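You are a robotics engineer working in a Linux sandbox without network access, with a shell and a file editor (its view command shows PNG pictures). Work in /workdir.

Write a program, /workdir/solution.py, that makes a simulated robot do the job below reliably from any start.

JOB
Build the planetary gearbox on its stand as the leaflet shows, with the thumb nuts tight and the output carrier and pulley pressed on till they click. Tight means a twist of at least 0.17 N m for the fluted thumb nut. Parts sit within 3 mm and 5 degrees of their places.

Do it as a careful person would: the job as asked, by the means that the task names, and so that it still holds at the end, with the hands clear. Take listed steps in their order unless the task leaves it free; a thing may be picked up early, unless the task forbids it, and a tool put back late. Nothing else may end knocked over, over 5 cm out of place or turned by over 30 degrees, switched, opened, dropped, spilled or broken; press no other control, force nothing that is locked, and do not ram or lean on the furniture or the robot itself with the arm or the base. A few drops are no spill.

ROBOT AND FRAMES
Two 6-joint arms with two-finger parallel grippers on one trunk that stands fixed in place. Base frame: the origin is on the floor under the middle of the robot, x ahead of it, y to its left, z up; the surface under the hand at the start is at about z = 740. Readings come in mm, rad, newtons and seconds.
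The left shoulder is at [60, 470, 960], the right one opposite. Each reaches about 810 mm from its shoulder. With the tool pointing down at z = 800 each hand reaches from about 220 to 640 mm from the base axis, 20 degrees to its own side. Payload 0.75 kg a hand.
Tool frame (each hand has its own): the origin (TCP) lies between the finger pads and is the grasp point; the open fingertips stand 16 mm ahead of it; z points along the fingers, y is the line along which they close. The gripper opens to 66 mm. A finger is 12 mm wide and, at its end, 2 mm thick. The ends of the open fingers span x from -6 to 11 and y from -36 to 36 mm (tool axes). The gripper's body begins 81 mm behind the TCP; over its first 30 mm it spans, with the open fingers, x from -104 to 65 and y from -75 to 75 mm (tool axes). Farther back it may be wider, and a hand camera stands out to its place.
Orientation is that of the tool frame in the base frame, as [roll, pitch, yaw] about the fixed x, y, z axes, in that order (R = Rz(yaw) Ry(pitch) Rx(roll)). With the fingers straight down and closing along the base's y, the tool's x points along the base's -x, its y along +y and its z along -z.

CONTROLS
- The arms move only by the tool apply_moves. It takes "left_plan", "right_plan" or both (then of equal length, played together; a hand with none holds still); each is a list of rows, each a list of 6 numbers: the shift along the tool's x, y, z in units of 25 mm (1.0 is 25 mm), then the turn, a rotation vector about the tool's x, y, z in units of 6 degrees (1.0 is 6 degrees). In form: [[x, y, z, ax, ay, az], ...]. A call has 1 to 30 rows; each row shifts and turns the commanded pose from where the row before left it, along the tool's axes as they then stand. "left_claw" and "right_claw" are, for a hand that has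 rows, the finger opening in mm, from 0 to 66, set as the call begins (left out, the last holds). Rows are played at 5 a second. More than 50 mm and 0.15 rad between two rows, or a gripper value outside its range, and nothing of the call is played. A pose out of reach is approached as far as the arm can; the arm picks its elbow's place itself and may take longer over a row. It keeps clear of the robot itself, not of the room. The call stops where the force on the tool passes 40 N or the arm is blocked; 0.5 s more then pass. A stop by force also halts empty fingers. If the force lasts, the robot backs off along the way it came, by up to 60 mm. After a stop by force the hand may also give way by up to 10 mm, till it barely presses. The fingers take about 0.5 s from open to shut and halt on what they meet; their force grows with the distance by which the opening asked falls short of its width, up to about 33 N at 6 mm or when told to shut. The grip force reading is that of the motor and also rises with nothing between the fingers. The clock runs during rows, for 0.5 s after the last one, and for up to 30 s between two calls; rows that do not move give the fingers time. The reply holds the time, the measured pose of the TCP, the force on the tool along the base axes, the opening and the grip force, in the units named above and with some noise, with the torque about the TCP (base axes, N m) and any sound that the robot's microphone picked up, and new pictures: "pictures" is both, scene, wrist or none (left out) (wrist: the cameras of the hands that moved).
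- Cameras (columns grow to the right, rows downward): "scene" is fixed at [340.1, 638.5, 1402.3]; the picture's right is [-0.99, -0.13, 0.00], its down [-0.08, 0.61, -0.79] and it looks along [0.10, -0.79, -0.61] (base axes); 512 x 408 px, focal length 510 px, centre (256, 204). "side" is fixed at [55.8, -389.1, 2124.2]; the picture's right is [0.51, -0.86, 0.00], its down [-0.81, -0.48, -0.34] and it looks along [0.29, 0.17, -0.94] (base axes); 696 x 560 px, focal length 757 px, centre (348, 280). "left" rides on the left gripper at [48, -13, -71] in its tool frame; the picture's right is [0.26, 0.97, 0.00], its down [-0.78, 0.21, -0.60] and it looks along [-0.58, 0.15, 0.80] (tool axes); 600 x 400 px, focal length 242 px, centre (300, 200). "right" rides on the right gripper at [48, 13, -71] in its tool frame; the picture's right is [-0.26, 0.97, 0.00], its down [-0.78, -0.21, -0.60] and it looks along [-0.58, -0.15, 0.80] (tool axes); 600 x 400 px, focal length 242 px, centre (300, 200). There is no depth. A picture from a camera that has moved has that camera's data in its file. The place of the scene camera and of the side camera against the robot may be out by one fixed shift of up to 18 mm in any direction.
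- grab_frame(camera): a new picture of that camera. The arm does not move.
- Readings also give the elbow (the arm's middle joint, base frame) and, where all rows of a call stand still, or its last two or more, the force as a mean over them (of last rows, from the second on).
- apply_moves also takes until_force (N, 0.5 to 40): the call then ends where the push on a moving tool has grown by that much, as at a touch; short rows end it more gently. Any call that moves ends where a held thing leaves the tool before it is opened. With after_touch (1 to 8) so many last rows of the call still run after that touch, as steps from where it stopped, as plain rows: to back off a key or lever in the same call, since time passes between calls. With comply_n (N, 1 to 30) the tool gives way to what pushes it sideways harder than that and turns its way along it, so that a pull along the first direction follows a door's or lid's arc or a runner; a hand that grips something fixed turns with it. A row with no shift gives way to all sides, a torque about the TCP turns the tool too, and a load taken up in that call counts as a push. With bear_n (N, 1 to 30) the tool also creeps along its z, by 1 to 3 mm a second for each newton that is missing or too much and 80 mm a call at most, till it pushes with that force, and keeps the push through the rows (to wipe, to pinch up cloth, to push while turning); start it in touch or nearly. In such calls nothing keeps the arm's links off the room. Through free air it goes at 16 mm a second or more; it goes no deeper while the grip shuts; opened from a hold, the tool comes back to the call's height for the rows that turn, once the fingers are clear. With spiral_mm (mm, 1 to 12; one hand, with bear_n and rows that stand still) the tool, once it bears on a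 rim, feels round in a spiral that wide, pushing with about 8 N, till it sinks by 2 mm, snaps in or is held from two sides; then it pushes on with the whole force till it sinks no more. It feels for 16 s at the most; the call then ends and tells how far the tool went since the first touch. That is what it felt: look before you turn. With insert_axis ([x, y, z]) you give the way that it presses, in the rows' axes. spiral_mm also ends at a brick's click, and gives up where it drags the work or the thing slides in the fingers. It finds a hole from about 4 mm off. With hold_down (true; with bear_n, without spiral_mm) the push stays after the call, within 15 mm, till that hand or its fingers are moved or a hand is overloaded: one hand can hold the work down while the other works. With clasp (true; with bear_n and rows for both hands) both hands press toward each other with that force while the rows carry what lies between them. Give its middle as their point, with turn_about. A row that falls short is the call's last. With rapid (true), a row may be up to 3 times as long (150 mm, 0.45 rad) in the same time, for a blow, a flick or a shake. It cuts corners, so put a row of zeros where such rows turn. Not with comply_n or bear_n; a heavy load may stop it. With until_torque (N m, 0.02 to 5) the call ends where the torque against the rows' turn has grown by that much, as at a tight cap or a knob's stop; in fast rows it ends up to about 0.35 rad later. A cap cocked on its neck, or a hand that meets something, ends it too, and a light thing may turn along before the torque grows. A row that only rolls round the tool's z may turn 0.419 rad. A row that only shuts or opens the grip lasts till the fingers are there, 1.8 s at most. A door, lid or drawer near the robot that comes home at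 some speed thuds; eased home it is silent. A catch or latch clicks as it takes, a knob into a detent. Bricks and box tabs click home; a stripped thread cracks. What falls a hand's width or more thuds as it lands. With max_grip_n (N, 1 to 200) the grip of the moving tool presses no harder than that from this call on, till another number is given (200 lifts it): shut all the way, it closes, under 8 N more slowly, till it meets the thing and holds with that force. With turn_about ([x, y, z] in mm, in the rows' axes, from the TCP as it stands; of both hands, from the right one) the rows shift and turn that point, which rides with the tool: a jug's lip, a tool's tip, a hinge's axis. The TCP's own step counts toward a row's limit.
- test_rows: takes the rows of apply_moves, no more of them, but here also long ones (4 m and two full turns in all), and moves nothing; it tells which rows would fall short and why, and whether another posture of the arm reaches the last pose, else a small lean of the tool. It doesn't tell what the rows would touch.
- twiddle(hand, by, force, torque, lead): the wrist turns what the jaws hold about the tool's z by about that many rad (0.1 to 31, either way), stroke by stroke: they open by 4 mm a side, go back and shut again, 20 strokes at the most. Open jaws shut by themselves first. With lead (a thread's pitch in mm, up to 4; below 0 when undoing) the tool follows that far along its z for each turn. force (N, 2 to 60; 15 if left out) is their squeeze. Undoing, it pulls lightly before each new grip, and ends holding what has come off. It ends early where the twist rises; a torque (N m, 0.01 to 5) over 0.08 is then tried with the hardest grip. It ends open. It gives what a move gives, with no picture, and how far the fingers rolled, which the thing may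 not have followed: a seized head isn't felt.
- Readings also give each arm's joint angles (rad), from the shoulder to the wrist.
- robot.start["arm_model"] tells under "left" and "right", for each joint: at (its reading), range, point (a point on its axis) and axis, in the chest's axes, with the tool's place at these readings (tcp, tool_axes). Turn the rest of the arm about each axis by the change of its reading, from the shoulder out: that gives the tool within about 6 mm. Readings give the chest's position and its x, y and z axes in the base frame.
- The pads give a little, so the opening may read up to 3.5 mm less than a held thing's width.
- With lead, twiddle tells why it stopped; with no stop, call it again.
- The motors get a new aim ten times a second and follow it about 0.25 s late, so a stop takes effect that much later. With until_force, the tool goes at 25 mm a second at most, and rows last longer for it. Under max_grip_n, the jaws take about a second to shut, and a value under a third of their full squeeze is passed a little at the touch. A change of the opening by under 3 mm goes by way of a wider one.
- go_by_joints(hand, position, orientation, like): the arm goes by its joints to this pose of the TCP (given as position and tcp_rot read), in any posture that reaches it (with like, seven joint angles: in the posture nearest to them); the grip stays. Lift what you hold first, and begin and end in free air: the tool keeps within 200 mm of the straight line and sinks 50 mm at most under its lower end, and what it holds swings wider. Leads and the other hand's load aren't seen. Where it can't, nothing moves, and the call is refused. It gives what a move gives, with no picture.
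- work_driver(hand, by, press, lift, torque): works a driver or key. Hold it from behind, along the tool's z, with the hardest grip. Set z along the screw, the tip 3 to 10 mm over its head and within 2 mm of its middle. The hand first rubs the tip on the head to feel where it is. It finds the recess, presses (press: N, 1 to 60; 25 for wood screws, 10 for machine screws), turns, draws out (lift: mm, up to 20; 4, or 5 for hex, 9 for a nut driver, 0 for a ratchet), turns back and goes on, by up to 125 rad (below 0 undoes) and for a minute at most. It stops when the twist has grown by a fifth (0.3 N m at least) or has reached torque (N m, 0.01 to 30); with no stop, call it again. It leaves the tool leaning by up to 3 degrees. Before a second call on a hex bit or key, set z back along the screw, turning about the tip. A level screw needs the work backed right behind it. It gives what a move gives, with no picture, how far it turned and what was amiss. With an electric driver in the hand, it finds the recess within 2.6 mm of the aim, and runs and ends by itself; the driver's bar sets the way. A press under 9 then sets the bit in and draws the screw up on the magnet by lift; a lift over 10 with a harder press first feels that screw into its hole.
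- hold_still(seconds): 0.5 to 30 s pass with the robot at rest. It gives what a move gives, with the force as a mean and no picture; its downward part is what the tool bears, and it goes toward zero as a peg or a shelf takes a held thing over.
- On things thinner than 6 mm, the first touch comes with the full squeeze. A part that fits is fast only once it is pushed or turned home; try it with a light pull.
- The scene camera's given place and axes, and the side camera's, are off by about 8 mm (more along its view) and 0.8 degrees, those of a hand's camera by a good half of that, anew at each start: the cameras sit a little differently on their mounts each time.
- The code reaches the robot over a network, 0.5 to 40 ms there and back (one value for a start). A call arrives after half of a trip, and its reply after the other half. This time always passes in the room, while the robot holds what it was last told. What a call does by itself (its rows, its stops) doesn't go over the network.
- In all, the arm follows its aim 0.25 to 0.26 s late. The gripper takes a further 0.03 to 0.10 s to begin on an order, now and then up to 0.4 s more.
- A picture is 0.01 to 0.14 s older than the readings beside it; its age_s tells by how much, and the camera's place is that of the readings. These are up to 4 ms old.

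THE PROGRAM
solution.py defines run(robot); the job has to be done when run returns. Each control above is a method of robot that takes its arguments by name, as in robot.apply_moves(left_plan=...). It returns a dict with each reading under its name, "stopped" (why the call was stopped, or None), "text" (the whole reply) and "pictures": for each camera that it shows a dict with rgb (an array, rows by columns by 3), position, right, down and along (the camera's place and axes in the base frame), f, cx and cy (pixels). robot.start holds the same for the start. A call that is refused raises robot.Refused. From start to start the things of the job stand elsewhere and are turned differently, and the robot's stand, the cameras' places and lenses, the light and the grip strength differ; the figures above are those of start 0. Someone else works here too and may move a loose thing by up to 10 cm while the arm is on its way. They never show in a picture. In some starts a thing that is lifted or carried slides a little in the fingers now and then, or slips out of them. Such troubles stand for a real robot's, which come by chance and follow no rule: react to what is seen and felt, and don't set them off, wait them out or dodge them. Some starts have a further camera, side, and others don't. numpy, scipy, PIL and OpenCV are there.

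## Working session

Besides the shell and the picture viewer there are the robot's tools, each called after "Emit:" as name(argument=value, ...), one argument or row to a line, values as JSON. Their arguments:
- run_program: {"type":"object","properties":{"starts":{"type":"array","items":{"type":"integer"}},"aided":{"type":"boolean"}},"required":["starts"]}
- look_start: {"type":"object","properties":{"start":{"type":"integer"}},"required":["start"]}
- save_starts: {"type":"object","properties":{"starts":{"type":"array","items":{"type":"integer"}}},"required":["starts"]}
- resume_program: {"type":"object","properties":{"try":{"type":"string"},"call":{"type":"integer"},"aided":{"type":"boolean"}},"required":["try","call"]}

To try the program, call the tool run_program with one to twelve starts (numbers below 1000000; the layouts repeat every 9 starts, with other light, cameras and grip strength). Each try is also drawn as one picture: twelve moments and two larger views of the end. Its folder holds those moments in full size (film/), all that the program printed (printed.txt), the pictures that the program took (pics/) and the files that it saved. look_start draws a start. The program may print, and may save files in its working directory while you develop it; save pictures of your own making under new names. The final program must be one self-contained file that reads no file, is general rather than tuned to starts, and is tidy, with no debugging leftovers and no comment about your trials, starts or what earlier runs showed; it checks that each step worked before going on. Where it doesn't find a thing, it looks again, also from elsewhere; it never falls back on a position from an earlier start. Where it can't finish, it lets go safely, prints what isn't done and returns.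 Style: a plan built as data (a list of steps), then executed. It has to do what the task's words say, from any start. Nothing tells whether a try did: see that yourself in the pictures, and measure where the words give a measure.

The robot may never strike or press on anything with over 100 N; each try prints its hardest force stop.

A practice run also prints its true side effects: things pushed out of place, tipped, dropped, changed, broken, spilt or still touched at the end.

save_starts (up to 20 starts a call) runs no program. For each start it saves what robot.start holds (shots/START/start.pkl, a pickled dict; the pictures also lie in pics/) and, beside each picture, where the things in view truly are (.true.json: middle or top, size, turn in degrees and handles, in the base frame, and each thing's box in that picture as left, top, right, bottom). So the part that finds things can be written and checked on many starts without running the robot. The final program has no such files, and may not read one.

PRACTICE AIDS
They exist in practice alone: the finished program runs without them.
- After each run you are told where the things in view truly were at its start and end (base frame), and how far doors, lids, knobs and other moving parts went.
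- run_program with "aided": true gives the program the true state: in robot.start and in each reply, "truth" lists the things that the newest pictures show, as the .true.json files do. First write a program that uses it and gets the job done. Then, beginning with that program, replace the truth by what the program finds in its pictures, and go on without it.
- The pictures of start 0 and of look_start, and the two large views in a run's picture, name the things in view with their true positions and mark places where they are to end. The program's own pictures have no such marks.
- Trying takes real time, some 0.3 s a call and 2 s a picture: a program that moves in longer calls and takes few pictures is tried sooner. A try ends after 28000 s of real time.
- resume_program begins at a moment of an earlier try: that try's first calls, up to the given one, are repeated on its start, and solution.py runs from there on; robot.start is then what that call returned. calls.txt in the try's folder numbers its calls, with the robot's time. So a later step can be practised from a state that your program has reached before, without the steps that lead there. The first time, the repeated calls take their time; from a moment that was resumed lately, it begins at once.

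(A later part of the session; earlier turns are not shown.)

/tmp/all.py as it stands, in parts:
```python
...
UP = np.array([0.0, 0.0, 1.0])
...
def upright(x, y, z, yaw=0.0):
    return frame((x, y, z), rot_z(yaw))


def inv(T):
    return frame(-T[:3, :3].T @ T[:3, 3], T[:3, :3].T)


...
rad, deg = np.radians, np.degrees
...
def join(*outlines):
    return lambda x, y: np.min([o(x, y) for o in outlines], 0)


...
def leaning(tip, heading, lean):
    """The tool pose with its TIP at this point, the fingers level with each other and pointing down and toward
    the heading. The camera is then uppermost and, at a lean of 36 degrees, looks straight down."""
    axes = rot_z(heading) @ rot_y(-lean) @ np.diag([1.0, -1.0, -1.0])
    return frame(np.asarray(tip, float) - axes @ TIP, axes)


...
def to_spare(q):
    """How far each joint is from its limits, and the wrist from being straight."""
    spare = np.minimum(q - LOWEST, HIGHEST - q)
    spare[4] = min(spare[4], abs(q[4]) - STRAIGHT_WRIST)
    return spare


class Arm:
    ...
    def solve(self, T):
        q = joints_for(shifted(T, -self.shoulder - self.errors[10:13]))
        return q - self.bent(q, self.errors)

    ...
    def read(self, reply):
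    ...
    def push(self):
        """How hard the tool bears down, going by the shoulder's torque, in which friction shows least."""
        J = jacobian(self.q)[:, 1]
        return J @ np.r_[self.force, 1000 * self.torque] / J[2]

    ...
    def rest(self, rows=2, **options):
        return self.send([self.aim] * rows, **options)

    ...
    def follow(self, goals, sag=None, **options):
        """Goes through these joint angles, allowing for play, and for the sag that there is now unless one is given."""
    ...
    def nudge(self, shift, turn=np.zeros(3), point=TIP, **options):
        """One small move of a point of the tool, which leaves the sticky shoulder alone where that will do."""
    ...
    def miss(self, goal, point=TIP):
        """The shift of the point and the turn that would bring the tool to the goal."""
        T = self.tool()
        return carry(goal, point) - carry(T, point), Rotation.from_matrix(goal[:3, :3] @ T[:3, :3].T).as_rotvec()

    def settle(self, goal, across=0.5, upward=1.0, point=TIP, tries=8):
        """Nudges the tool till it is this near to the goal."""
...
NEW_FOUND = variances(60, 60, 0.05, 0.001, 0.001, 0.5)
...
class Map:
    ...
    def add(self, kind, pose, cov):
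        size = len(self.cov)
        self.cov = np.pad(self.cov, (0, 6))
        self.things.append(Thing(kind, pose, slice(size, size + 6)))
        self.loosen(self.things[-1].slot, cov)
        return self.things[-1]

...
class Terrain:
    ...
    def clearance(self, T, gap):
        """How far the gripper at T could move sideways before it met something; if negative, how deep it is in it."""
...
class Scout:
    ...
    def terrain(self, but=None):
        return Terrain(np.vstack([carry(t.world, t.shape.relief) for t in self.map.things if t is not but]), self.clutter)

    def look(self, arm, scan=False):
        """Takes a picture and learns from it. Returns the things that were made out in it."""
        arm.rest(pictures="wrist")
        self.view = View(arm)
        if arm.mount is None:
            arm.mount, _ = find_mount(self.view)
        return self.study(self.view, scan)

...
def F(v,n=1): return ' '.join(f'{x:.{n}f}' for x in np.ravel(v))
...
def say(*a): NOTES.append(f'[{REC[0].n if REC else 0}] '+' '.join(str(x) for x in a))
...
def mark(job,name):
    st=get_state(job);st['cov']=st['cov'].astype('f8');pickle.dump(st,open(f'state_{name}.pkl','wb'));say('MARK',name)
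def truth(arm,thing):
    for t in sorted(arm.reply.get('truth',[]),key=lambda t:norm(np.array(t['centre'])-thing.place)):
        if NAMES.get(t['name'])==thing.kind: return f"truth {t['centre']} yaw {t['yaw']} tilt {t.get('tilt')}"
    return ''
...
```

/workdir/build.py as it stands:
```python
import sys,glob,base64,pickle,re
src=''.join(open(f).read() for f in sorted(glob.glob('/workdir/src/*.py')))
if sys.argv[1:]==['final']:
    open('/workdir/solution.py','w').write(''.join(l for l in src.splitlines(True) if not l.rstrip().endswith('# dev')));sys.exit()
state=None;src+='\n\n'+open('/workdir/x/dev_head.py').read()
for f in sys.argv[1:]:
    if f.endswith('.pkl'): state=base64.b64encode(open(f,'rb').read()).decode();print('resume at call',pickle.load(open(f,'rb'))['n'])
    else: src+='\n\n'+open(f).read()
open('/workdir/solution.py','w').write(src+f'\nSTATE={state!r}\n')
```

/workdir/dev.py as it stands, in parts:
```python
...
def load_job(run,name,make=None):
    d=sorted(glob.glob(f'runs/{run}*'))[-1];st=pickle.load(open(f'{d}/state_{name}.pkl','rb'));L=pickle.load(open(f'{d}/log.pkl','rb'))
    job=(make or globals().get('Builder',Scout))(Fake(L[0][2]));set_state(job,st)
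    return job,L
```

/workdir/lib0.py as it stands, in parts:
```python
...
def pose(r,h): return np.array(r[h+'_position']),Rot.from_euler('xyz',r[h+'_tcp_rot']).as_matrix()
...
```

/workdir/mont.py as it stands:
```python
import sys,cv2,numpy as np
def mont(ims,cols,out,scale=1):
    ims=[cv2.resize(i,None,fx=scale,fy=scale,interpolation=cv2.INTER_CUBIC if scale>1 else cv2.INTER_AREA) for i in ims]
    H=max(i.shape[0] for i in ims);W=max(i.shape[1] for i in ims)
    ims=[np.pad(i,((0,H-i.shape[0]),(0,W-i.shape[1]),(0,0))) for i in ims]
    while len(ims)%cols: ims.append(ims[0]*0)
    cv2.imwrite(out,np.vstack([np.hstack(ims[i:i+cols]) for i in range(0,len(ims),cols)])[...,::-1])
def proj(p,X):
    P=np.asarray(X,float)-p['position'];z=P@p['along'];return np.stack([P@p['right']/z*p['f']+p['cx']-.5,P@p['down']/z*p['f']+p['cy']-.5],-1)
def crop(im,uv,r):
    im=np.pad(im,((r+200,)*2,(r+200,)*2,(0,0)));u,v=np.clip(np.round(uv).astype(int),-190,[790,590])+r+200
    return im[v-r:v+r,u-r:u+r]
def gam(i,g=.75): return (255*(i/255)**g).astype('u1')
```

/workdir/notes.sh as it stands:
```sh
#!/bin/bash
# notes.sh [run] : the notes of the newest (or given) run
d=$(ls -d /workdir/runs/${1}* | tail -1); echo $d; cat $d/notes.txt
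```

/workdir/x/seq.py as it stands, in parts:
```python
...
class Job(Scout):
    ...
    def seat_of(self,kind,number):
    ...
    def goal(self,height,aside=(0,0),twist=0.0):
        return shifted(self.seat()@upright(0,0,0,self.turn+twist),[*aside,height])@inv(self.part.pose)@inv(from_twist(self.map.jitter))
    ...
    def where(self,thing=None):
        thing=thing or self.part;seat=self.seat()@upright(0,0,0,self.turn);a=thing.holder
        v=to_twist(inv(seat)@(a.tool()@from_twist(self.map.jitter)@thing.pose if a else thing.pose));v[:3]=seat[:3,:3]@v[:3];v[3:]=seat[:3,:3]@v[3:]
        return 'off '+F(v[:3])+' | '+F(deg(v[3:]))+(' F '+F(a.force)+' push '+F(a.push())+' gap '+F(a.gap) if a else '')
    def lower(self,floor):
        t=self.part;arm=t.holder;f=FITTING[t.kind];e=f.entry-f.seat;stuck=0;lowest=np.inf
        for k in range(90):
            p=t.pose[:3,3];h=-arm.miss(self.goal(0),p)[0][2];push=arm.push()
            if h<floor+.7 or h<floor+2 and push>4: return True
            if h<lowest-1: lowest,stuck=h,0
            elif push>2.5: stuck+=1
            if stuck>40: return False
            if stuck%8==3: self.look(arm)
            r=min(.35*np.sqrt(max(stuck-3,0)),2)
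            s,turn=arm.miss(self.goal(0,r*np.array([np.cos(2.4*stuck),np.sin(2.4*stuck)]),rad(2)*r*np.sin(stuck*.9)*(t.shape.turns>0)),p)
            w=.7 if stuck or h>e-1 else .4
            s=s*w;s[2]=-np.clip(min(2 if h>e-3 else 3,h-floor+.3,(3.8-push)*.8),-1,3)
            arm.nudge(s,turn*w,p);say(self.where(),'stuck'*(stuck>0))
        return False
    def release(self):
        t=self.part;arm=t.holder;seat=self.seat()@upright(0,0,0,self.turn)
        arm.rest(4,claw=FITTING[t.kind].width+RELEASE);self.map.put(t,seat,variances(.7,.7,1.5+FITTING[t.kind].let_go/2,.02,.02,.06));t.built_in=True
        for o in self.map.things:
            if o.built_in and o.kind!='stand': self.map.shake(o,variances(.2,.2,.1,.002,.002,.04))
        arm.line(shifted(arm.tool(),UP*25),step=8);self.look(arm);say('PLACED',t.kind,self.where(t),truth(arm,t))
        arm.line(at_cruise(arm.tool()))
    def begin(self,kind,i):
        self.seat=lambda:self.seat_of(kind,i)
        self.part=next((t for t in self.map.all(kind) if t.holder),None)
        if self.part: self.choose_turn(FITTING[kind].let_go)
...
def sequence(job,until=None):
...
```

```bash
cd /workdir && ./notes.sh | grep -v ' look ' | cut -c1-160
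```

```text
/workdir/runs/022_start1
[217] PICK planet right 73.6 38.0 31.6 10.3
[222] miss -0.5 -0.6 -2.3 | -0.1 -0.0 -0.4 F -2.9 -1.3 1.5 gap 31.5
[231] miss 0.5 0.0 1.1 | 0.1 -0.3 0.1 F -2.1 -0.5 1.0 gap 31.5
[232] closed miss 0.6 0.0 1.1 | 0.1 -0.4 -0.0 F -2.8 -1.3 0.7 gap 14.0
[234] in hand change 0.2 -0.3 0.7 -0.1 0.3 -0.2 gap 14.0 553.7 -127.1 770.9 truth [558.0, -133.0, 780.0] yaw 38.0 tilt 0
[235] MARK planet0_picked
[235] TURN 6.0 20.5 38.0 0.75 1.02 0.87 2.71 -0.68 0.60
[237] TURN 6.0 20.6 38.1 0.75 1.02 0.87 2.72 -0.68 0.60
[247] off 1.0 1.0 31.5 | -0.2 0.3 -0.2 F -2.0 -1.7 0.7 push 0.2 gap 14.0 truth [610.0, -39.0, 834.0] yaw -15.0 tilt 1
[247] MARK planet0_hover
[248] off 0.9 1.0 29.4 | -0.2 0.2 -0.1 F -1.5 -0.8 0.8 push 0.6 gap 14.0 
[249] off -0.0 -0.7 25.5 | -0.4 0.4 -0.2 F 2.2 1.5 1.2 push 1.6 gap 14.0 
[250] off 0.0 -0.6 25.3 | -0.3 0.4 -0.2 F -0.9 -0.9 -0.1 push -0.4 gap 14.0 
[251] off 0.6 1.4 24.6 | 0.1 -0.1 0.2 F 1.9 0.7 1.7 push 1.9 gap 14.0 
[252] off 0.6 -0.6 20.8 | -0.0 -0.2 -0.2 F 1.9 0.7 0.3 push 0.7 gap 14.0 
[253] off 0.6 -1.1 20.2 | -0.0 -0.2 -0.4 F 0.6 1.1 0.1 push 0.2 gap 14.0 
[254] off -0.3 -0.4 19.4 | -0.1 -0.0 0.1 F -0.6 -1.2 0.3 push 0.1 gap 14.0 
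[255] off -0.8 -1.1 15.1 | -0.3 0.2 0.0 F -0.1 -1.5 1.0 push 0.6 gap 14.0 
[256] off -0.8 -0.6 11.9 | -0.2 0.3 0.1 F -2.2 -1.9 1.6 push 0.9 gap 14.0 
[257] off 1.0 0.8 10.9 | 0.3 -0.3 -0.0 F 0.9 1.7 1.6 push 1.8 gap 14.0 
[258] off 0.6 0.6 9.6 | 0.4 -0.3 0.0 F -0.6 -1.7 0.9 push 0.5 gap 14.0 
[259] off 0.3 -0.3 7.1 | 0.1 -0.1 -0.1 F -2.6 -3.2 1.3 push 0.5 gap 14.0 
[260] off 0.1 -0.7 4.1 | -0.0 0.0 -0.1 F -3.1 -2.2 1.9 push 1.1 gap 14.0 
[263] PLACED planet off -0.2 -0.3 1.1 | -0.3 0.4 -1.2 truth [608.0, -41.0, 804.0] yaw -15.0 tilt 0
[264] MARK planet0_done
[264] PICK planet right 69.7 38.0 31.6 12.2
[269] miss 2.3 -0.6 -3.3 | -0.0 -0.3 -0.6 F -0.2 -0.4 0.8 gap 32.0
[276] miss 0.3 0.2 0.3 | 0.1 -0.2 -0.0 F -1.9 -0.3 1.4 gap 32.0
[277] closed miss -0.1 -0.1 -0.0 | 0.1 -0.2 0.0 F -1.6 -1.3 2.1 gap 14.0
[279] in hand change -0.2 -0.2 0.1 0.1 1.4 0.1 gap 14.0 467.4 -124.8 771.5 truth [472.0, -130.0, 781.0] yaw 84.0 tilt 1
[280] MARK planet1_picked
[280] TURN 7.4 61.5 38.1 0.65 1.00 0.90 0.36 0.65 2.44
[282] TURN 7.4 61.6 38.0 0.65 1.00 0.90 0.36 0.65 2.44
[292] off 1.8 -0.7 30.5 | -0.3 -0.5 0.0 F 0.7 0.2 0.8 push 0.8 gap 14.0 truth [587.0, -17.0, 833.0] yaw 76.0 tilt 1
[292] MARK planet1_hover
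[293] off 0.3 -0.6 26.5 | -0.0 -0.1 -0.1 F -1.7 -0.4 1.2 push 1.0 gap 14.0 
[294] off 0.5 0.9 25.2 | 0.1 0.1 -0.3 F -0.5 -0.4 1.0 push 0.8 gap 14.0 
[295] off -0.1 0.7 23.6 | 0.1 0.0 0.1 F 0.3 -0.7 0.1 push 0.2 gap 14.0 
[296] off -0.2 0.6 23.2 | 0.0 0.0 0.1 F 0.2 0.5 0.5 push 0.6 gap 14.0 
[297] off -0.9 0.2 19.4 | -0.2 0.3 0.1 F -1.1 -0.7 1.0 push 0.7 gap 14.0 
[298] off -1.0 0.3 16.8 | -0.1 0.3 0.1 F -1.1 -0.2 1.0 push 0.7 gap 14.0 
[299] off -0.3 0.1 14.5 | -0.1 0.3 0.0 F -0.9 -1.5 1.9 push 1.5 gap 14.0 
[300] off 0.3 0.5 14.0 | -0.1 -0.1 0.1 F 0.2 0.6 1.2 push 1.2 gap 14.0 
[301] off 0.3 0.3 12.9 | -0.1 -0.1 0.1 F -0.1 0.6 1.2 push 1.1 gap 14.0 
[302] off -0.2 -0.5 9.8 | -0.2 -0.0 0.0 F 0.1 0.0 1.7 push 1.6 gap 14.0 
[303] off -0.7 -0.5 7.2 | -0.2 0.1 -0.0 F -1.9 -0.6 1.7 push 1.3 gap 14.0 
[304] off -0.7 -0.3 4.8 | -0.2 0.1 0.0 F -1.8 -0.4 1.5 push 1.0 gap 14.0 
[307] PLACED planet off 0.2 0.1 1.2 | -0.3 -0.5 2.4 truth [584.0, -17.0, 804.0] yaw 76.0 tilt 0
[308] MARK planet1_done
[308] PICK planet right 93.6 42.0 31.6 9.9
[313] miss 1.1 -2.4 -2.6 | -0.2 -0.3 -0.2 F -3.2 -0.8 0.7 gap 32.0
[315] miss -0.1 -0.4 0.7 | 0.2 0.2 -0.2 F -1.8 -0.7 0.8 gap 32.0
[316] closed miss -1.1 -0.4 0.9 | 0.2 0.3 0.2 F 0.5 -0.8 4.0 gap 14.0
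[318] in hand change 0.1 0.1 0.5 -0.0 0.1 0.2 gap 14.0 525.1 -221.5 771.1 truth [529.0, -227.0, 780.0] yaw 108.0 tilt 0
[319] MARK planet3_picked
[319] TURN 7.1 29.3 41.8 0.72 0.83 1.26 2.69 -0.37 0.51
[321] TURN 7.1 29.2 42.2 0.72 0.83 1.27 2.67 -0.35 0.53
[331] off -0.4 0.3 28.4 | -0.4 0.3 -0.2 F -3.1 -2.8 0.2 push -0.4 gap 14.0 truth [585.0, -64.0, 831.0] yaw 44.0 tilt 1
[331] MARK planet3_hover
[332] off 0.6 1.2 29.4 | -0.1 0.0 -0.1 F -0.8 0.2 1.3 push 1.1 gap 14.0 
[333] off 0.5 1.4 28.1 | 0.0 -0.1 -0.1 F 0.6 0.7 0.9 push 1.0 gap 14.0 
[334] off 0.2 1.4 26.3 | 0.1 -0.1 -0.1 F 0.4 0.3 0.4 push 0.4 gap 14.0 
[335] off -0.0 0.5 24.0 | 0.1 -0.0 0.4 F 1.2 1.3 1.1 push 1.3 gap 14.0 
[336] off -0.3 -0.3 20.6 | -0.1 0.1 0.3 F -1.9 -2.4 0.5 push -0.1 gap 14.0 
[337] off 0.1 0.3 18.9 | 0.1 0.0 0.3 F -1.2 -1.0 0.6 push 0.2 gap 14.0 
[338] off 0.2 0.7 16.5 | 0.2 0.0 0.3 F -0.5 -0.7 1.2 push 0.9 gap 14.0 
[339] off 0.3 0.9 13.9 | 0.2 0.0 0.3 F -0.6 -1.1 0.3 push -0.0 gap 14.0 
[340] off -0.0 -0.4 8.5 | 0.1 0.3 -0.2 F -0.9 0.0 0.8 push 0.7 gap 14.0 
[341] off -0.4 -0.4 6.2 | -0.3 0.1 -0.2 F -1.3 -1.4 0.8 push 0.4 gap 14.0 
[342] off -0.4 -0.4 5.2 | -0.4 0.1 -0.1 F -0.4 -0.4 1.5 push 1.3 gap 14.0 
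[345] PLACED planet off -0.0 0.1 0.8 | 0.1 0.5 -1.0 truth [585.0, -65.0, 804.0] yaw 45.0 tilt 0
[346] MARK planet3_done
[346] PICK planet right -0.4 38.0 31.6 10.4
[351] miss -2.5 -0.3 -4.9 | -0.2 0.4 0.6 F 0.7 0.5 0.4 gap 32.0
[354] miss 0.5 0.4 0.6 | 0.1 -0.0 -0.0 F 1.2 0.5 1.8 gap 32.0
[355] closed miss 0.9 1.1 0.9 | 0.2 -0.2 0.1 F 0.8 0.2 4.1 gap 14.0
[357] in hand change 0.4 0.0 0.2 0.3 -0.3 -0.1 gap 14.0 379.7 -208.4 770.9 truth [383.0, -213.0, 780.0] yaw 109.0 tilt 1
[358] MARK planet2_picked
[358] TURN 7.7 26.5 37.8 0.79 0.85 1.19 2.68 -0.52 0.60
[360] TURN 7.7 26.4 37.8 0.79 0.85 1.19 2.69 -0.51 0.60
[369] off 0.8 -0.2 30.1 | 0.0 0.1 0.0 F -2.9 -2.8 0.4 push -0.2 gap 14.0 truth [561.0, -41.0, 833.0] yaw 136.0 tilt 0
[369] MARK planet2_hover
[370] off 2.0 0.2 30.6 | 0.3 -0.3 -0.1 F 1.2 0.5 1.2 push 1.3 gap 14.0 
[371] off 1.1 -0.8 28.0 | 0.1 -0.2 0.0 F 0.0 0.6 0.7 push 0.8 gap 14.0 
[372] off -0.5 -1.0 25.6 | -0.2 0.1 -0.0 F -3.2 -4.2 1.3 push 0.5 gap 14.0 
[373] off -0.3 -0.4 24.6 | -0.1 0.1 0.2 F -1.4 -2.6 1.2 push 0.6 gap 14.0 
[374] off -0.1 -0.1 20.5 | -0.1 0.3 -0.0 F -3.4 -3.9 0.8 push -0.2 gap 14.0 
[375] off 0.6 1.0 19.8 | 0.4 -0.1 -0.2 F 0.2 0.6 1.4 push 1.4 gap 14.0 
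[376] off 0.2 0.4 17.7 | 0.1 -0.1 -0.1 F -1.4 -1.1 1.5 push 1.3 gap 14.0 
[377] off -0.3 0.1 15.7 | -0.0 0.1 -0.1 F -0.4 -0.6 0.6 push 0.4 gap 14.0 
[378] off -0.1 0.2 14.0 | -0.1 -0.0 0.1 F 0.8 0.5 1.0 push 1.1 gap 14.0 
[379] off -0.1 0.6 12.0 | -0.0 -0.0 0.2 F 0.4 0.4 -0.2 push -0.2 gap 14.0 
[380] off -0.1 0.3 8.4 | -0.1 -0.0 0.2 F -0.1 0.0 0.7 push 0.6 gap 14.0 
[381] off -0.2 1.0 5.8 | 0.3 0.0 0.3 F 0.2 -0.5 0.8 push 0.6 gap 14.0 
[382] off -0.6 -0.5 3.3 | -0.0 0.4 -0.1 F -2.4 -2.2 0.4 push -0.1 gap 14.0 
[385] PLACED planet off -0.2 -0.0 0.5 | 0.2 -0.5 1.2 truth [560.0, -41.0, 804.0] yaw 135.0 tilt 0
[386] MARK planet2_done
[386] PICK output right 79.2 38.0 26.9 13.9
[391] miss 3.5 -2.1 -0.9 | -0.0 -0.8 -0.3 F -2.8 -0.1 1.0 gap 27.0
[395] miss -0.6 0.1 0.1 | -0.2 0.1 -0.1 F 1.0 -0.1 0.7 gap 27.0
[396] closed miss -0.4 0.3 0.5 | -0.2 -0.2 0.2 F 0.9 -0.2 2.8 gap 8.5
[398] in hand change 0.3 0.1 0.8 0.1 -0.2 0.0 gap 8.5 628.0 -299.9 767.3 truth [631.0, -306.0, 792.0] yaw -61.0 tilt 1
[399] MARK output0_picked
[399] TURN 11.2 51.0 37.9 0.65 0.85 1.06 0.22 0.59 2.71
[401] TURN 11.2 51.6 38.0 0.65 0.85 1.06 0.24 0.59 2.68
[408] off -0.3 -0.1 9.6 | -0.1 0.0 0.2 F -1.3 -1.1 0.1 push -0.3 gap 8.5 truth [584.0, -41.0, 847.0] yaw -89.0 tilt 0
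[408] MARK output0_hover
```

```bash
cd /workdir && sed -i "s/arm.nudge(s,turn\*w,p);say(self.where(),'stuck'\*(stuck>0))/arm.nudge(s,turn*w,p)\n            if stuck or arm.push()>2.5: say(self.where(),'stuck'*(stuck>0))/" x/seq.py && cat > x/m.py <<'E'
def main(job):
    job.begin('output',0);t=job.part;arm=t.holder
    for k in range(25):
        s,r=arm.miss(job.goal(0),t.pose[:3,3]);s*=.5;s[2]=-2
        arm.nudge(s,r*.5,t.pose[:3,3]);say(job.where(),F(arm.torque,2))
        if 'click' in arm.reply['text'] or arm.push()>28: break
    job.look(arm);say(job.where(),truth(arm,t))
    for k in range(10):
        if arm.push()<1: break
        arm.nudge([0,0,min(arm.push()/3,4)]);say(job.where())
    job.release();mark(job,'output0_done')
    sequence(job,'nut')
E
./py build.py x/seq.py x/m.py runs/022_start1/state_output0_hover.pkl
```

```text
resume at call 408
```

Emit:
resume_program(
  try="022_start1",
  call=408,
  aided=true,
)

```text
start 1: the program ran to its end; ended at 722 s after 110 calls; force stops 0; side effects: gb nut2 is still touched; gb nut2 does not stay where it was left; picture: runs/023_start1/film.png
truly, at the start (base frame, mm): sun gear middle [466.0, -68.0, 749.0], turned -94.0 degrees; bare stepper motor middle [391.0, 6.0, 771.0], turned -89.0 degrees; ring gear housing middle [695.0, 153.0, 751.0], turned -89.0 degrees; pinned planet carrier middle [466.0, 134.0, 755.0], turned -54.0 degrees; bearing bridge middle [657.0, -192.0, 758.0], turned -79.0 degrees; sealed bearing middle [733.0, -299.0, 744.0], turned -114.0 degrees; spacer collar middle [619.0, -384.0, 744.0], turned -124.0 degrees; planet gear middle [470.0, -131.0, 749.0], turned 84.0 degrees; planet gear middle [384.0, -215.0, 749.0], turned 109.0 degrees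; planet gear middle [558.0, -133.0, 749.0], turned 38.0 degrees; planet gear middle [527.0, -227.0, 749.0], turned 108.0 degrees; output carrier middle [633.0, -305.0, 765.0], turned -61.0 degrees; belt pulley middle [494.0, -365.0, 748.0], turned -61.0 degrees; fluted thumb nut middle [747.0, -395.0, 748.0], turned -66.0 degrees; fluted thumb nut middle [628.0, -449.0, 748.0], turned -123.0 degrees; fluted thumb nut middle [443.0, -391.0, 748.0], turned -114.0 degrees
truly, at the end (base frame, mm): sun gear middle [585.0, -40.0, 804.0], turned -180.0 degrees; bare stepper motor middle [585.0, -40.0, 777.0], turned 180.0 degrees; ring gear housing middle [591.0, -40.0, 795.0], turned -90.0 degrees; pinned planet carrier middle [584.0, -41.0, 805.0], turned 0.0 degrees; bearing bridge middle [597.0, -40.0, 823.0], turned -90.0 degrees; sealed bearing middle [733.0, -299.0, 744.0], turned -114.0 degrees; spacer collar middle [619.0, -384.0, 744.0], turned -124.0 degrees; planet gear middle [584.0, -16.0, 804.0], turned 79.0 degrees; planet gear middle [560.0, -41.0, 804.0], turned 134.0 degrees; planet gear middle [608.0, -40.0, 804.0], turned -16.0 degrees; planet gear middle [584.0, -64.0, 804.0], turned 47.0 degrees; output carrier middle [584.0, -41.0, 839.0], turned -90.0 degrees; belt pulley middle [494.0, -365.0, 748.0], turned -61.0 degrees; fluted thumb nut middle [747.0, -395.0, 748.0], turned -66.0 degrees; fluted thumb nut middle [628.0, -449.0, 748.0], turned -123.0 degrees; fluted thumb nut middle [635.0, -39.0, 852.0], turned -85.0 degrees
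```

```bash
cd /workdir && ./notes.sh | cut -c1-160
```

```text
/workdir/runs/023_start1
[408] TURN 11.2 51.7 38.1 0.65 0.85 1.06 0.24 0.59 2.68
[409] off 0.1 1.4 9.2 | -0.0 -0.3 0.1 F 0.8 0.1 0.0 push 0.1 gap 8.5 -0.02 -0.02 0.00
[410] off -0.7 0.9 6.7 | 0.0 -0.1 0.1 F 1.1 1.1 1.4 push 1.6 gap 8.5 -0.06 0.01 0.03
[411] off -0.6 0.0 3.9 | -0.1 0.0 0.2 F 0.0 -0.2 0.1 push 0.1 gap 8.5 -0.02 0.00 0.04
[412] off -0.6 -0.1 2.3 | -0.1 0.1 0.2 F -0.8 -1.0 1.5 push 1.3 gap 8.5 -0.03 0.02 0.04
[413] off -0.1 0.4 2.1 | 0.0 -0.0 0.1 F -1.8 -1.2 3.8 push 3.4 gap 8.5 -0.01 0.06 0.03
[414] off 0.8 0.9 2.2 | 0.2 -0.3 0.1 F 0.1 0.3 3.2 push 3.2 gap 8.5 -0.04 0.03 0.00
[415] HEARD snap
[415] off 0.4 0.7 1.2 | 0.1 -0.1 -0.1 F -3.4 -2.6 5.0 push 4.6 gap 8.5 0.20 -0.10 0.02
[416] off 0.5 0.7 1.1 | 0.1 -0.1 -0.2 F -3.9 -2.8 7.7 push 6.9 gap 8.5 0.02 0.03 0.05
[417] off 0.8 0.8 1.1 | 0.2 -0.2 -0.2 F -2.8 -2.5 9.4 push 8.6 gap 8.5 -0.13 0.10 0.04
[418] off 1.5 1.4 1.0 | 0.3 -0.3 -0.2 F -3.2 -3.1 8.1 push 7.2 gap 8.5 -0.13 0.09 0.02
[419] off 1.6 1.4 0.9 | 0.3 -0.3 0.1 F -1.1 -0.2 9.4 push 9.1 gap 8.5 0.00 0.09 -0.03
[420] off 1.9 1.6 0.8 | 0.4 -0.4 0.1 F -2.4 -1.6 11.4 push 10.7 gap 8.5 -0.08 0.11 0.00
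[421] off 1.9 1.7 0.8 | 0.4 -0.4 0.0 F -2.7 -1.2 10.2 push 10.2 gap 8.5 0.26 -0.16 -0.04
[422] off 2.0 1.6 0.7 | 0.4 -0.5 0.1 F -0.6 -0.1 13.5 push 13.5 gap 8.5 0.07 -0.02 -0.02
[423] off 2.0 1.7 0.8 | 0.6 -0.5 -0.0 F 2.6 1.5 13.0 push 13.6 gap 8.5 0.05 -0.10 0.03
[424] off 1.5 1.4 0.9 | 0.5 -0.4 0.1 F 1.4 1.2 11.4 push 12.2 gap 8.5 0.28 -0.25 -0.04
[425] off 1.7 1.3 0.8 | 0.5 -0.5 0.1 F 3.5 2.5 14.4 push 15.2 gap 8.5 0.07 -0.06 0.05
[426] off 1.1 0.9 0.3 | 0.2 -0.4 -0.3 F 1.1 0.1 13.5 push 13.7 gap 8.5 0.29 0.17 0.09
[427] off 0.5 0.7 -0.1 | 0.2 -0.2 -0.3 F 2.5 1.8 14.3 push 15.2 gap 8.5 0.13 -0.23 -0.01
[428] off 0.3 0.5 -0.1 | 0.1 -0.1 0.0 F 0.9 2.0 15.1 push 16.0 gap 8.5 0.24 -0.28 -0.03
[429] off 0.7 1.0 -0.1 | 0.2 -0.2 0.1 F -0.1 0.1 17.2 push 17.1 gap 8.5 -0.05 0.04 0.07
[430] off 0.8 1.2 -0.2 | 0.3 -0.3 0.0 F -2.5 -0.9 17.8 push 17.3 gap 8.5 -0.04 0.03 0.02
[431] off 0.9 1.3 -0.2 | 0.3 -0.3 0.0 F -1.2 0.2 20.4 push 20.4 gap 8.5 0.11 -0.03 0.00
[432] off 1.3 1.5 -0.3 | 0.4 -0.5 -0.0 F -1.3 -0.6 22.1 push 21.9 gap 8.5 0.02 0.01 0.03
[433] off 1.0 1.3 -0.3 | 0.3 -0.4 0.0 F -0.8 0.6 19.8 push 20.3 gap 8.5 0.31 -0.25 -0.04
[434] look right sta:0.66/0.9 rin:0.74/3.9 car:0.69/1.9 pla:0.70/1.3 pla:0.60/1.1 out*:0.72/2.5 jit -0.5 -0.1 -0.3
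[434] off 0.3 0.6 -0.1 | 0.3 -0.4 0.0 F -0.3 0.5 19.7 push 20.3 gap 8.5 truth [585.0, -40.0, 839.0] yaw -90.0 tilt 0
[435] off -0.8 -0.9 -0.1 | -0.1 -0.0 0.1 F 4.2 2.9 11.7 push 13.0 gap 8.5
[436] off -2.0 -1.4 0.2 | -0.3 0.3 0.2 F 2.8 2.3 8.6 push 9.7 gap 8.5
[437] off -2.1 -1.8 0.3 | -0.4 0.4 0.3 F 5.8 4.1 7.6 push 9.3 gap 8.8
[438] off -2.8 -2.8 0.4 | -0.7 0.6 0.3 F 6.9 5.9 6.8 push 8.8 gap 8.8
[439] off -3.5 -3.6 0.9 | -0.8 0.7 0.2 F 8.2 7.0 5.6 push 7.6 gap 8.8
[440] off -3.5 -3.7 0.9 | -0.9 0.7 0.2 F 5.6 5.2 6.0 push 7.7 gap 8.8
[441] off -4.4 -4.8 1.1 | -1.2 0.9 0.2 F 5.6 4.4 5.2 push 6.9 gap 8.8
[442] off -5.0 -5.4 1.4 | -1.3 1.1 0.3 F 5.5 4.2 4.7 push 6.3 gap 8.8
[443] off -5.6 -6.1 1.7 | -1.5 1.2 0.4 F 3.8 2.2 4.0 push 5.2 gap 8.8
[444] off -5.7 -6.3 1.9 | -1.6 1.3 0.4 F 4.9 4.1 3.8 push 5.3 gap 8.8
[447] look right sta:0.70/0.9 rin:0.73/1.9 out:0.75/1.1 pla:0.74/1.6 pla:0.71/0.7 jit -0.0 -0.1 0.0
[447] PLACED output off -0.3 -0.1 1.4 | 0.1 -0.2 -0.7 truth [584.0, -40.0, 839.0] yaw -90.0 tilt 0
[448] MARK output0_done
[448] PICK bridge right 41.8 38.1 52.6 13.0
[450] look right sta:0.75/0.8 rin:0.69/1.7 out:0.78/0.6 car:0.77/0.7 pla:0.75/0.8 pla:0.73/1.4 pla:0.74/0.5 bri:0.76/0.6 jit -0.2 0.1 0.1
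[452] look right sta:0.75/0.9 rin:0.53/0.9 mot:0.65/1.0 bri:0.74/1.3 jit -0.1 -0.2 0.3
[453] miss 1.5 0.1 -0.8 | 0.2 -0.4 -0.2 F -0.9 -0.5 1.2 gap 52.8
[454] look right bri:0.71/2.6 jit -0.4 -0.1 0.5
[460] miss 0.0 -0.3 0.6 | -0.2 -0.4 -0.2 F 1.2 0.2 1.3 gap 52.8
[461] closed miss 0.7 0.3 1.2 | 0.1 -0.6 -0.1 F -1.2 -0.1 4.1 gap 35.0
[463] look right sta:0.76/1.1 rin:0.56/0.9 mot:0.63/0.4 bri*:0.73/1.5 bea:0.78/0.8 jit -0.3 -0.2 0.2
[463] in hand change 0.7 0.4 1.1 0.4 -0.4 -0.3 gap 35.0 642.0 -189.7 770.5 truth [658.0, -194.0, 788.0] yaw -79.0 tilt 0
[464] MARK bridge0_picked
[464] TURN 9.4 30.9 37.3 0.74 0.87 1.06 2.90 -0.59 0.30
[466] look right sta:0.77/0.7 rin:0.74/0.7 out:0.77/0.8 pla:0.73/1.2 bri*:0.72/0.2 jit 0.0 0.1 0.1
[466] TURN 9.4 30.9 37.3 0.74 0.87 1.06 2.90 -0.59 0.30
[468] look right sta:0.77/0.4 rin:0.75/0.8 out:0.79/0.6 pla:0.70/0.7 bri*:0.72/0.2 jit -0.1 0.0 0.0
[470] look right sta:0.78/0.5 rin:0.75/0.4 out:0.78/0.4 pla:0.73/0.6 bri*:0.71/0.3 jit -0.0 0.1 -0.1
[475] look right sta:0.79/1.0 rin:0.75/0.7 out:0.78/0.5 pla:0.73/0.5 bri*:0.71/0.2 jit -0.1 0.3 -0.0
[475] off -0.1 0.2 40.4 | -0.3 0.1 -0.1 F -1.7 -2.1 0.0 push -0.2 gap 35.0 truth [598.0, -40.0, 863.0] yaw -90.0 tilt 0
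[475] MARK bridge0_hover
[492] off 0.7 0.6 0.9 | 0.1 -0.2 -0.0 F -3.6 -1.8 3.9 push 3.0 gap 35.0 
[493] off 0.7 0.6 0.8 | 0.1 -0.2 0.1 F -4.7 -3.6 4.4 push 3.6 gap 35.0 
[494] off 0.4 0.5 1.0 | -0.1 0.0 0.0 F -2.2 -1.9 0.0 push -0.7 gap 35.0 stuck
[495] off 0.9 0.9 0.6 | 0.3 -0.4 0.2 F -2.2 -2.1 8.4 push 7.7 gap 35.0 stuck
[498] look right sta:0.73/0.9 bri:0.74/1.0 rin:0.73/1.0 out:0.75/1.0 pla:0.70/0.9 pla:0.75/0.4 pla:0.74/0.4 jit 0.1 0.1 0.0
[498] PLACED bridge off -0.5 -0.1 0.8 | 0.5 0.1 0.1 truth [597.0, -40.0, 823.0] yaw -90.0 tilt 0
[499] MARK bridge0_done
[499] PICK nut right 36.7 46.0 40.0 10.2
[501] look right sta:0.76/1.2 rin:0.67/0.8 mot:0.73/0.4 pla:0.78/0.2 pul:0.75/0.9 nut:0.76/1.1 nut:0.77/1.5 col:0.78/1.9 jit -0.4 0.2 -0.1
[503] look right pul:0.70/2.3 nut:0.72/1.4 jit -0.3 -0.3 0.5
[504] miss -0.4 -0.4 -2.9 | 0.1 -0.2 0.1 F -1.9 0.3 2.1 gap 41.0
[505] look right pul:0.68/1.9 nut:0.76/2.4 jit -0.3 -0.3 0.5
[506] miss -0.5 -0.3 -0.4 | 0.2 -0.1 0.1 F -0.9 0.4 1.5 gap 41.0
[507] closed miss -1.0 -1.3 -1.1 | -0.2 0.1 -0.0 F -0.6 0.1 1.5 gap 22.8
[509] look right nut*:0.78/1.1 pul:0.70/1.7 jit -0.1 -0.2 0.3
[509] in hand change -0.3 -0.2 0.9 -0.0 -0.6 -0.1 gap 22.8 440.9 -387.3 774.3 truth [444.0, -392.0, 781.0] yaw -113.0 tilt 1
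[510] MARK nut0_picked
[510] TURN 8.2 65.3 45.2 0.53 1.09 0.68 0.58 0.78 2.20
[512] look right sta:0.72/0.6 bri:0.69/1.0 rin:0.67/1.5 out:0.66/0.5 car:0.69/0.2 pla:0.72/0.6 pla:0.72/0.8 nut*:0.77/0.2 jit -0.2 0.1 0.0
[512] TURN 8.3 65.2 45.3 0.53 1.09 0.68 0.58 0.78 2.20
[514] look right sta:0.68/0.8 bri:0.67/0.5 rin:0.68/1.4 out:0.66/0.9 car:0.74/0.6 pla:0.74/0.4 pla:0.73/0.9 nut*:0.77/0.3 jit 0.0 0.2 -0.1
[516] look right sta:0.70/0.9 bri:0.68/0.6 rin:0.66/1.0 out:0.64/0.8 car:0.78/0.4 pla:0.71/0.5 pla:0.74/0.5 nut*:0.78/0.2 jit -0.1 -0.0 -0.1
[518] look right sta:0.70/0.5 bri:0.70/0.3 rin:0.64/1.4 out:0.70/0.3 car:0.76/0.2 pla:0.69/0.7 pla:0.77/0.2 nut*:0.77/0.2 jit -0.0 0.1 -0.0
[518] off 0.1 0.5 15.4 | -0.1 -0.1 -0.2 F 2.1 1.2 0.6 push 0.8 gap 22.8 truth [635.0, -39.0, 852.0] yaw -85.0 tilt 1
[518] MARK nut0_hover
```

```bash
cd /workdir && cat > x/m.py <<'E'
def span(job,arm,hold,seat):
    ter=job.terrain(job.part);ok=[]
    A=rad(np.arange(-150,151,2))
    for a in A:
        T=seat@upright(0,0,0,a)@hold
        ok.append(to_spare(arm.solve(T)).min()>0.03 and ter.clearance(T,31)>1)
    i=j=75
    while ok[i-1]: i-=1
    while ok[j+1]: j+=1
    return A[j],A[i]
def main(job):
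    job.begin('nut',0);t=job.part;arm=t.holder
    for k in range(25):
        s,r=arm.miss(job.goal(0),t.pose[:3,3]);s*=.6;s[2]=-1.5
        arm.nudge(s,r*.5,t.pose[:3,3]);say(job.where(),F(arm.torque,2))
        if arm.push()>3.5: break
    job.look(arm);say(job.where(),truth(arm,t));mark(job,'nut0_on')
    hold=inv(t.pose);h=-arm.miss(job.goal(0),t.pose[:3,3])[0][2]
    hi,lo=span(job,arm,hold,job.goal(h)@t.pose);say('span',deg(hi),deg(lo));at=0
    for n in range(8):
        arm.follow([arm.solve(job.goal(h,twist=a)) for a in np.linspace(at,lo,10)[1:]]);say('turned',job.where(),F(arm.torque,2))
        arm.rest(2,claw=31,pictures='wrist');say('open',job.where(),truth(arm,t))
        arm.follow([arm.solve(job.goal(h,twist=a)) for a in np.linspace(lo,hi,10)[1:]]);at=hi
        arm.settle(job.goal(h,twist=hi),.8,1.,tries=4)
        arm.rest(3,claw=0);say('closed',job.where())
    arm.rest(2,claw=31,pictures='wrist')
E
./py build.py x/seq.py x/m.py runs/023_start1/state_nut0_hover.pkl
```

```text
resume at call 518
```

Emit:
resume_program(
  try="023_start1",
  call=518,
  aided=true,
)

```text
start 1: the program ran to its end; ended at 796 s after 50 calls; force stops 0; side effects: none; picture: runs/024_start1/film.png
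truly, at the start (base frame, mm): sun gear middle [466.0, -68.0, 749.0], turned -94.0 degrees; bare stepper motor middle [391.0, 6.0, 771.0], turned -89.0 degrees; ring gear housing middle [695.0, 153.0, 751.0], turned -89.0 degrees; pinned planet carrier middle [466.0, 134.0, 755.0], turned -54.0 degrees; bearing bridge middle [657.0, -192.0, 758.0], turned -79.0 degrees; sealed bearing middle [733.0, -299.0, 744.0], turned -114.0 degrees; spacer collar middle [619.0, -384.0, 744.0], turned -124.0 degrees; planet gear middle [470.0, -131.0, 749.0], turned 84.0 degrees; planet gear middle [384.0, -215.0, 749.0], turned 109.0 degrees; planet gear middle [558.0, -133.0, 749.0], turned 38.0 degrees; planet gear middle [527.0, -227.0, 749.0], turned 108.0 degrees; output carrier middle [633.0, -305.0, 765.0], turned -61.0 degrees; belt pulley middle [494.0, -365.0, 748.0], turned -61.0 degrees; fluted thumb nut middle [747.0, -395.0, 748.0], turned -66.0 degrees; fluted thumb nut middle [628.0, -449.0, 748.0], turned -123.0 degrees; fluted thumb nut middle [443.0, -391.0, 748.0], turned -114.0 degrees
truly, at the end (base frame, mm): sun gear middle [585.0, -40.0, 804.0], turned -180.0 degrees; bare stepper motor middle [585.0, -40.0, 777.0], turned 180.0 degrees; ring gear housing middle [591.0, -40.0, 795.0], turned -90.0 degrees; pinned planet carrier middle [584.0, -40.0, 805.0], turned 0.0 degrees; bearing bridge middle [597.0, -40.0, 823.0], turned -90.0 degrees; sealed bearing middle [733.0, -299.0, 744.0], turned -114.0 degrees; spacer collar middle [619.0, -384.0, 744.0], turned -124.0 degrees; planet gear middle [584.0, -16.0, 804.0], turned 79.0 degrees; planet gear middle [560.0, -41.0, 804.0], turned 134.0 degrees; planet gear middle [608.0, -40.0, 804.0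], turned -16.0 degrees; planet gear middle [584.0, -64.0, 804.0], turned 47.0 degrees; output carrier middle [584.0, -40.0, 839.0], turned -90.0 degrees; belt pulley middle [494.0, -365.0, 748.0], turned -61.0 degrees; fluted thumb nut middle [747.0, -395.0, 748.0], turned -66.0 degrees; fluted thumb nut middle [628.0, -449.0, 748.0], turned -123.0 degrees; fluted thumb nut middle [635.0, -40.0, 844.0], turned 149.0 degrees
```

```bash
cd /workdir && ./notes.sh | cut -c1-160
```

```text
/workdir/runs/024_start1
[518] TURN 8.4 65.1 45.3 0.53 1.08 0.69 0.58 0.77 2.20
[519] off -0.2 -0.1 12.9 | -0.4 -0.2 0.0 F 1.3 0.4 -0.3 push -0.2 gap 22.8 -0.07 0.03 0.02
[520] off 0.0 -0.2 8.0 | 0.3 -0.2 -0.4 F 0.7 2.5 -0.7 push -0.2 gap 22.8 0.10 -0.14 -0.08
[521] off -0.7 -0.4 8.6 | 0.1 0.1 -0.4 F -2.7 -1.6 -0.9 push -1.3 gap 22.8 0.04 -0.03 -0.01
[522] off 0.5 0.1 7.6 | 0.6 -0.4 -0.6 F 1.4 -1.0 4.9 push 4.8 gap 22.8 -0.03 0.13 0.10
[523] look right sta:0.68/0.5 bri:0.69/0.4 rin:0.68/0.6 out:0.77/0.4 car:0.77/0.1 pla:0.73/0.5 pla:0.73/0.7 nut*:0.75/1.3 jit -0.0 -0.1 -0.1
[523] off 0.3 0.2 7.8 | 0.5 -0.2 -0.5 F 1.0 -0.3 5.3 push 5.2 gap 22.8 truth [635.0, -40.0, 845.0] yaw -85.0 tilt 0
[523] MARK nut0_on
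[523] span 6.000000000000001 -10.0
[524] turned off 0.2 -0.1 7.9 | -0.5 -0.5 -9.4 F 5.4 2.6 -0.9 push -0.1 gap 22.8 -0.01 0.07 0.01
[525] open off 0.5 -0.7 7.6 | -0.5 -0.4 -9.7 F 6.0 3.5 -1.1 push -0.2 gap 30.8 truth [635.0, -40.0, 845.0] yaw -94.0 tilt 0
[528] closed off 0.1 -0.1 7.7 | 0.0 0.2 6.1 F -5.5 -2.5 0.6 push -0.3 gap 22.8
[529] turned off -0.5 -0.1 7.6 | 0.2 -0.0 -9.9 F 6.8 4.2 -0.8 push 0.3 gap 22.8 0.06 0.16 0.08
[530] open off -0.9 -1.0 5.1 | 0.0 -0.0 -10.1 F 6.2 3.9 -1.3 push -0.3 gap 30.8 truth [635.0, -40.0, 845.0] yaw -110.0 tilt 0
[533] closed off 0.5 1.4 7.9 | 0.7 -0.1 6.3 F -1.1 -1.4 5.2 push 4.9 gap 22.5
[534] turned off 0.3 1.1 8.2 | -0.2 -0.2 -9.9 F 10.7 5.9 -3.2 push -1.5 gap 22.5 0.00 0.08 0.06
[535] open off -0.1 0.7 7.9 | -0.3 -0.2 -9.9 F 5.9 3.8 -1.4 push -0.2 gap 31.5 truth [635.0, -40.0, 845.0] yaw -127.0 tilt 0
[538] closed off 0.2 0.4 7.4 | 0.5 0.1 6.3 F -4.0 -2.7 3.2 push 2.2 gap 23.0
[539] turned off -0.2 0.0 7.7 | -0.1 -0.1 -10.3 F 8.9 6.6 -2.1 push -0.5 gap 23.0 0.10 0.11 0.07
[540] open off -0.9 -1.0 5.5 | -0.4 0.0 -10.4 F 6.9 4.3 -1.3 push -0.2 gap 31.0 truth [635.0, -40.0, 845.0] yaw -144.0 tilt 0
[543] closed off 0.1 0.4 8.0 | 0.3 -0.1 6.4 F -3.0 -3.2 5.4 push 4.5 gap 22.8
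[544] turned off -0.1 0.4 8.2 | 0.2 0.3 -9.6 F 0.8 0.4 0.7 push 0.6 gap 22.8 0.02 0.17 0.07
[545] open off 1.1 -0.7 8.3 | -0.1 0.0 -10.1 F 3.9 2.1 -0.9 push -0.3 gap 30.8 truth [635.0, -40.0, 845.0] yaw -161.0 tilt 0
[548] closed off 0.2 0.6 7.4 | 0.2 -0.2 6.2 F 0.8 0.3 2.0 push 2.2 gap 22.8
[549] turned off 0.1 0.8 7.4 | -0.0 -0.0 -9.9 F 5.6 4.0 -0.3 push 0.8 gap 22.8 0.06 0.01 0.10
[550] open off -0.8 0.0 5.6 | -0.0 0.4 -10.2 F 6.3 3.5 -1.3 push -0.3 gap 30.8 truth [635.0, -40.0, 844.0] yaw -178.0 tilt 0
[553] closed off 0.3 0.7 7.9 | 0.1 -0.0 6.3 F -3.5 -1.4 2.0 push 1.5 gap 23.0
[554] turned off 0.1 0.6 7.8 | 0.5 -0.3 -10.1 F 16.9 11.3 -4.2 push -1.2 gap 23.0 0.08 0.07 -0.01
[555] open off -1.8 -1.1 6.0 | 0.2 -0.0 -10.2 F 8.0 5.0 -2.1 push -0.7 gap 31.0 truth [635.0, -40.0, 844.0] yaw 166.0 tilt 0
[561] closed off -0.8 -1.3 4.4 | -0.5 0.7 6.1 F -1.5 -0.1 -0.2 push -0.3 gap 22.5
[562] turned off -0.9 -0.9 4.3 | -0.6 0.5 -9.3 F -0.1 -1.7 0.5 push 0.3 gap 22.5 0.02 0.09 0.09
[563] open off 2.8 0.9 17.2 | 0.7 -0.8 -9.9 F 4.4 2.5 -1.5 push -0.7 gap 30.5 truth [635.0, -40.0, 844.0] yaw 149.0 tilt 0
[567] closed off -0.0 0.6 7.6 | 0.2 0.1 6.3 F 0.8 0.0 4.8 push 4.7 gap 22.8
```

```bash
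cd /workdir && cat > /tmp/p3.py <<'E'
from dev import *
exec(open('x/seq.py').read())
job,L=load_job('024_start1','nut0_on',Job)
t=[t for t in job.map.things if t.holder][0];job.map.things.remove(t)
for i in range(3):
    ter=job.terrain()
    seat=job.seat_of('nut',i)
    print('nut',i,seat[:3,3])
    for arm in job.arms:
      for lean in (30,38,46,54,60,66):
        row=[]
        for h in range(-120,150,3):
            T=leaning(seat[:3,3]+8*UP,rad(h),rad(lean))
            sp=to_spare(arm.solve(T))
            c=ter.clearance(T,31)
            row.append('.' if sp.min()<0 else 'x' if c<0 else str(c) if sp[2]>.15 and sp[4]>.1 else 'abcdefghi'[c])
        if set(row)!={'.'}: print(arm.side[0],lean,''.join(row))
    job.map.add('nut',seat,NEW_FOUND)
E
./py /tmp/p3.py
```

```text
nut 0 [630.18 -33.72 830.6 ]
l 54 ......................axx...xxxx..........................................................
l 60 ....................xxxxxx...xxxxx........................................................
l 66 ...................xxxxx......xxxx........................................................
r 38 .............................................daxxx.....xxxxce.............................
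r 46 .........................................i88420xxxxx..xxxxx24488i.........................
r 54 .......................................i888842xxxxxx...xxx00112346g.......................
r 60 .......................................241xxxxxxxx......xxxxxxx1346.......................
r 66 .......................................xx0xxxxxxxxxx...xxxxxxxx1346.......................
nut 1 [554.91   9.1  830.6 ]
l 30 .............iii88888........88888888ii...................................................
l 38 ..........i888888888888.....8888888888888i................................................
l 46 ........i8888888888888888..ii88888888888888i..............................................
l 54 ........88888888888888i.......ii888888888888..............................................
l 60 ........88888888888888ii.....ii88888888888888.............................................
l 66 ........88888888888888888..i8888888888888888..............................................
r 30 .............................................iii888......86442xxx.........................
r 38 .........................................i88888888888....86431xxxxxxxx....................
r 46 .......................................i88888888888888..886431xxxxxxxxxx..................
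r 54 ......................................888888888888ii......cb10xxxxxxxxxx..................
r 60 ......................................8888888888888i......xxxxxxxxxxxxxxx.................
r 66 ......................................8888888888888886..caxxxxxxxxxxxxxx..................
nut 2 [555.46 -77.5  830.6 ]
l 46 .................xx034....8888ii..........................................................
l 54 ...............xxxxxx112.eg6888888i.......................................................
l 60 ..............xxxxxxxx......gi88888.......................................................
l 66 .............xxxxxxxxx......gi888888......................................................
r 30 ...............................i888888888888888888.....8888888888888888888i...............
r 38 ..............................i888888888888888888888..888888888888888888888i..............
r 46 ..............................8888888888888888888ii.....ii888888888888888888i.............
r 54 ..............................888888888888888888ii.......ii88888888888888888i.............
r 60 ..............................888888888888888888888i..ii88888888888888888888..............
r 66 ...............................888888888888888888888..8888888888888888888888..............
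```

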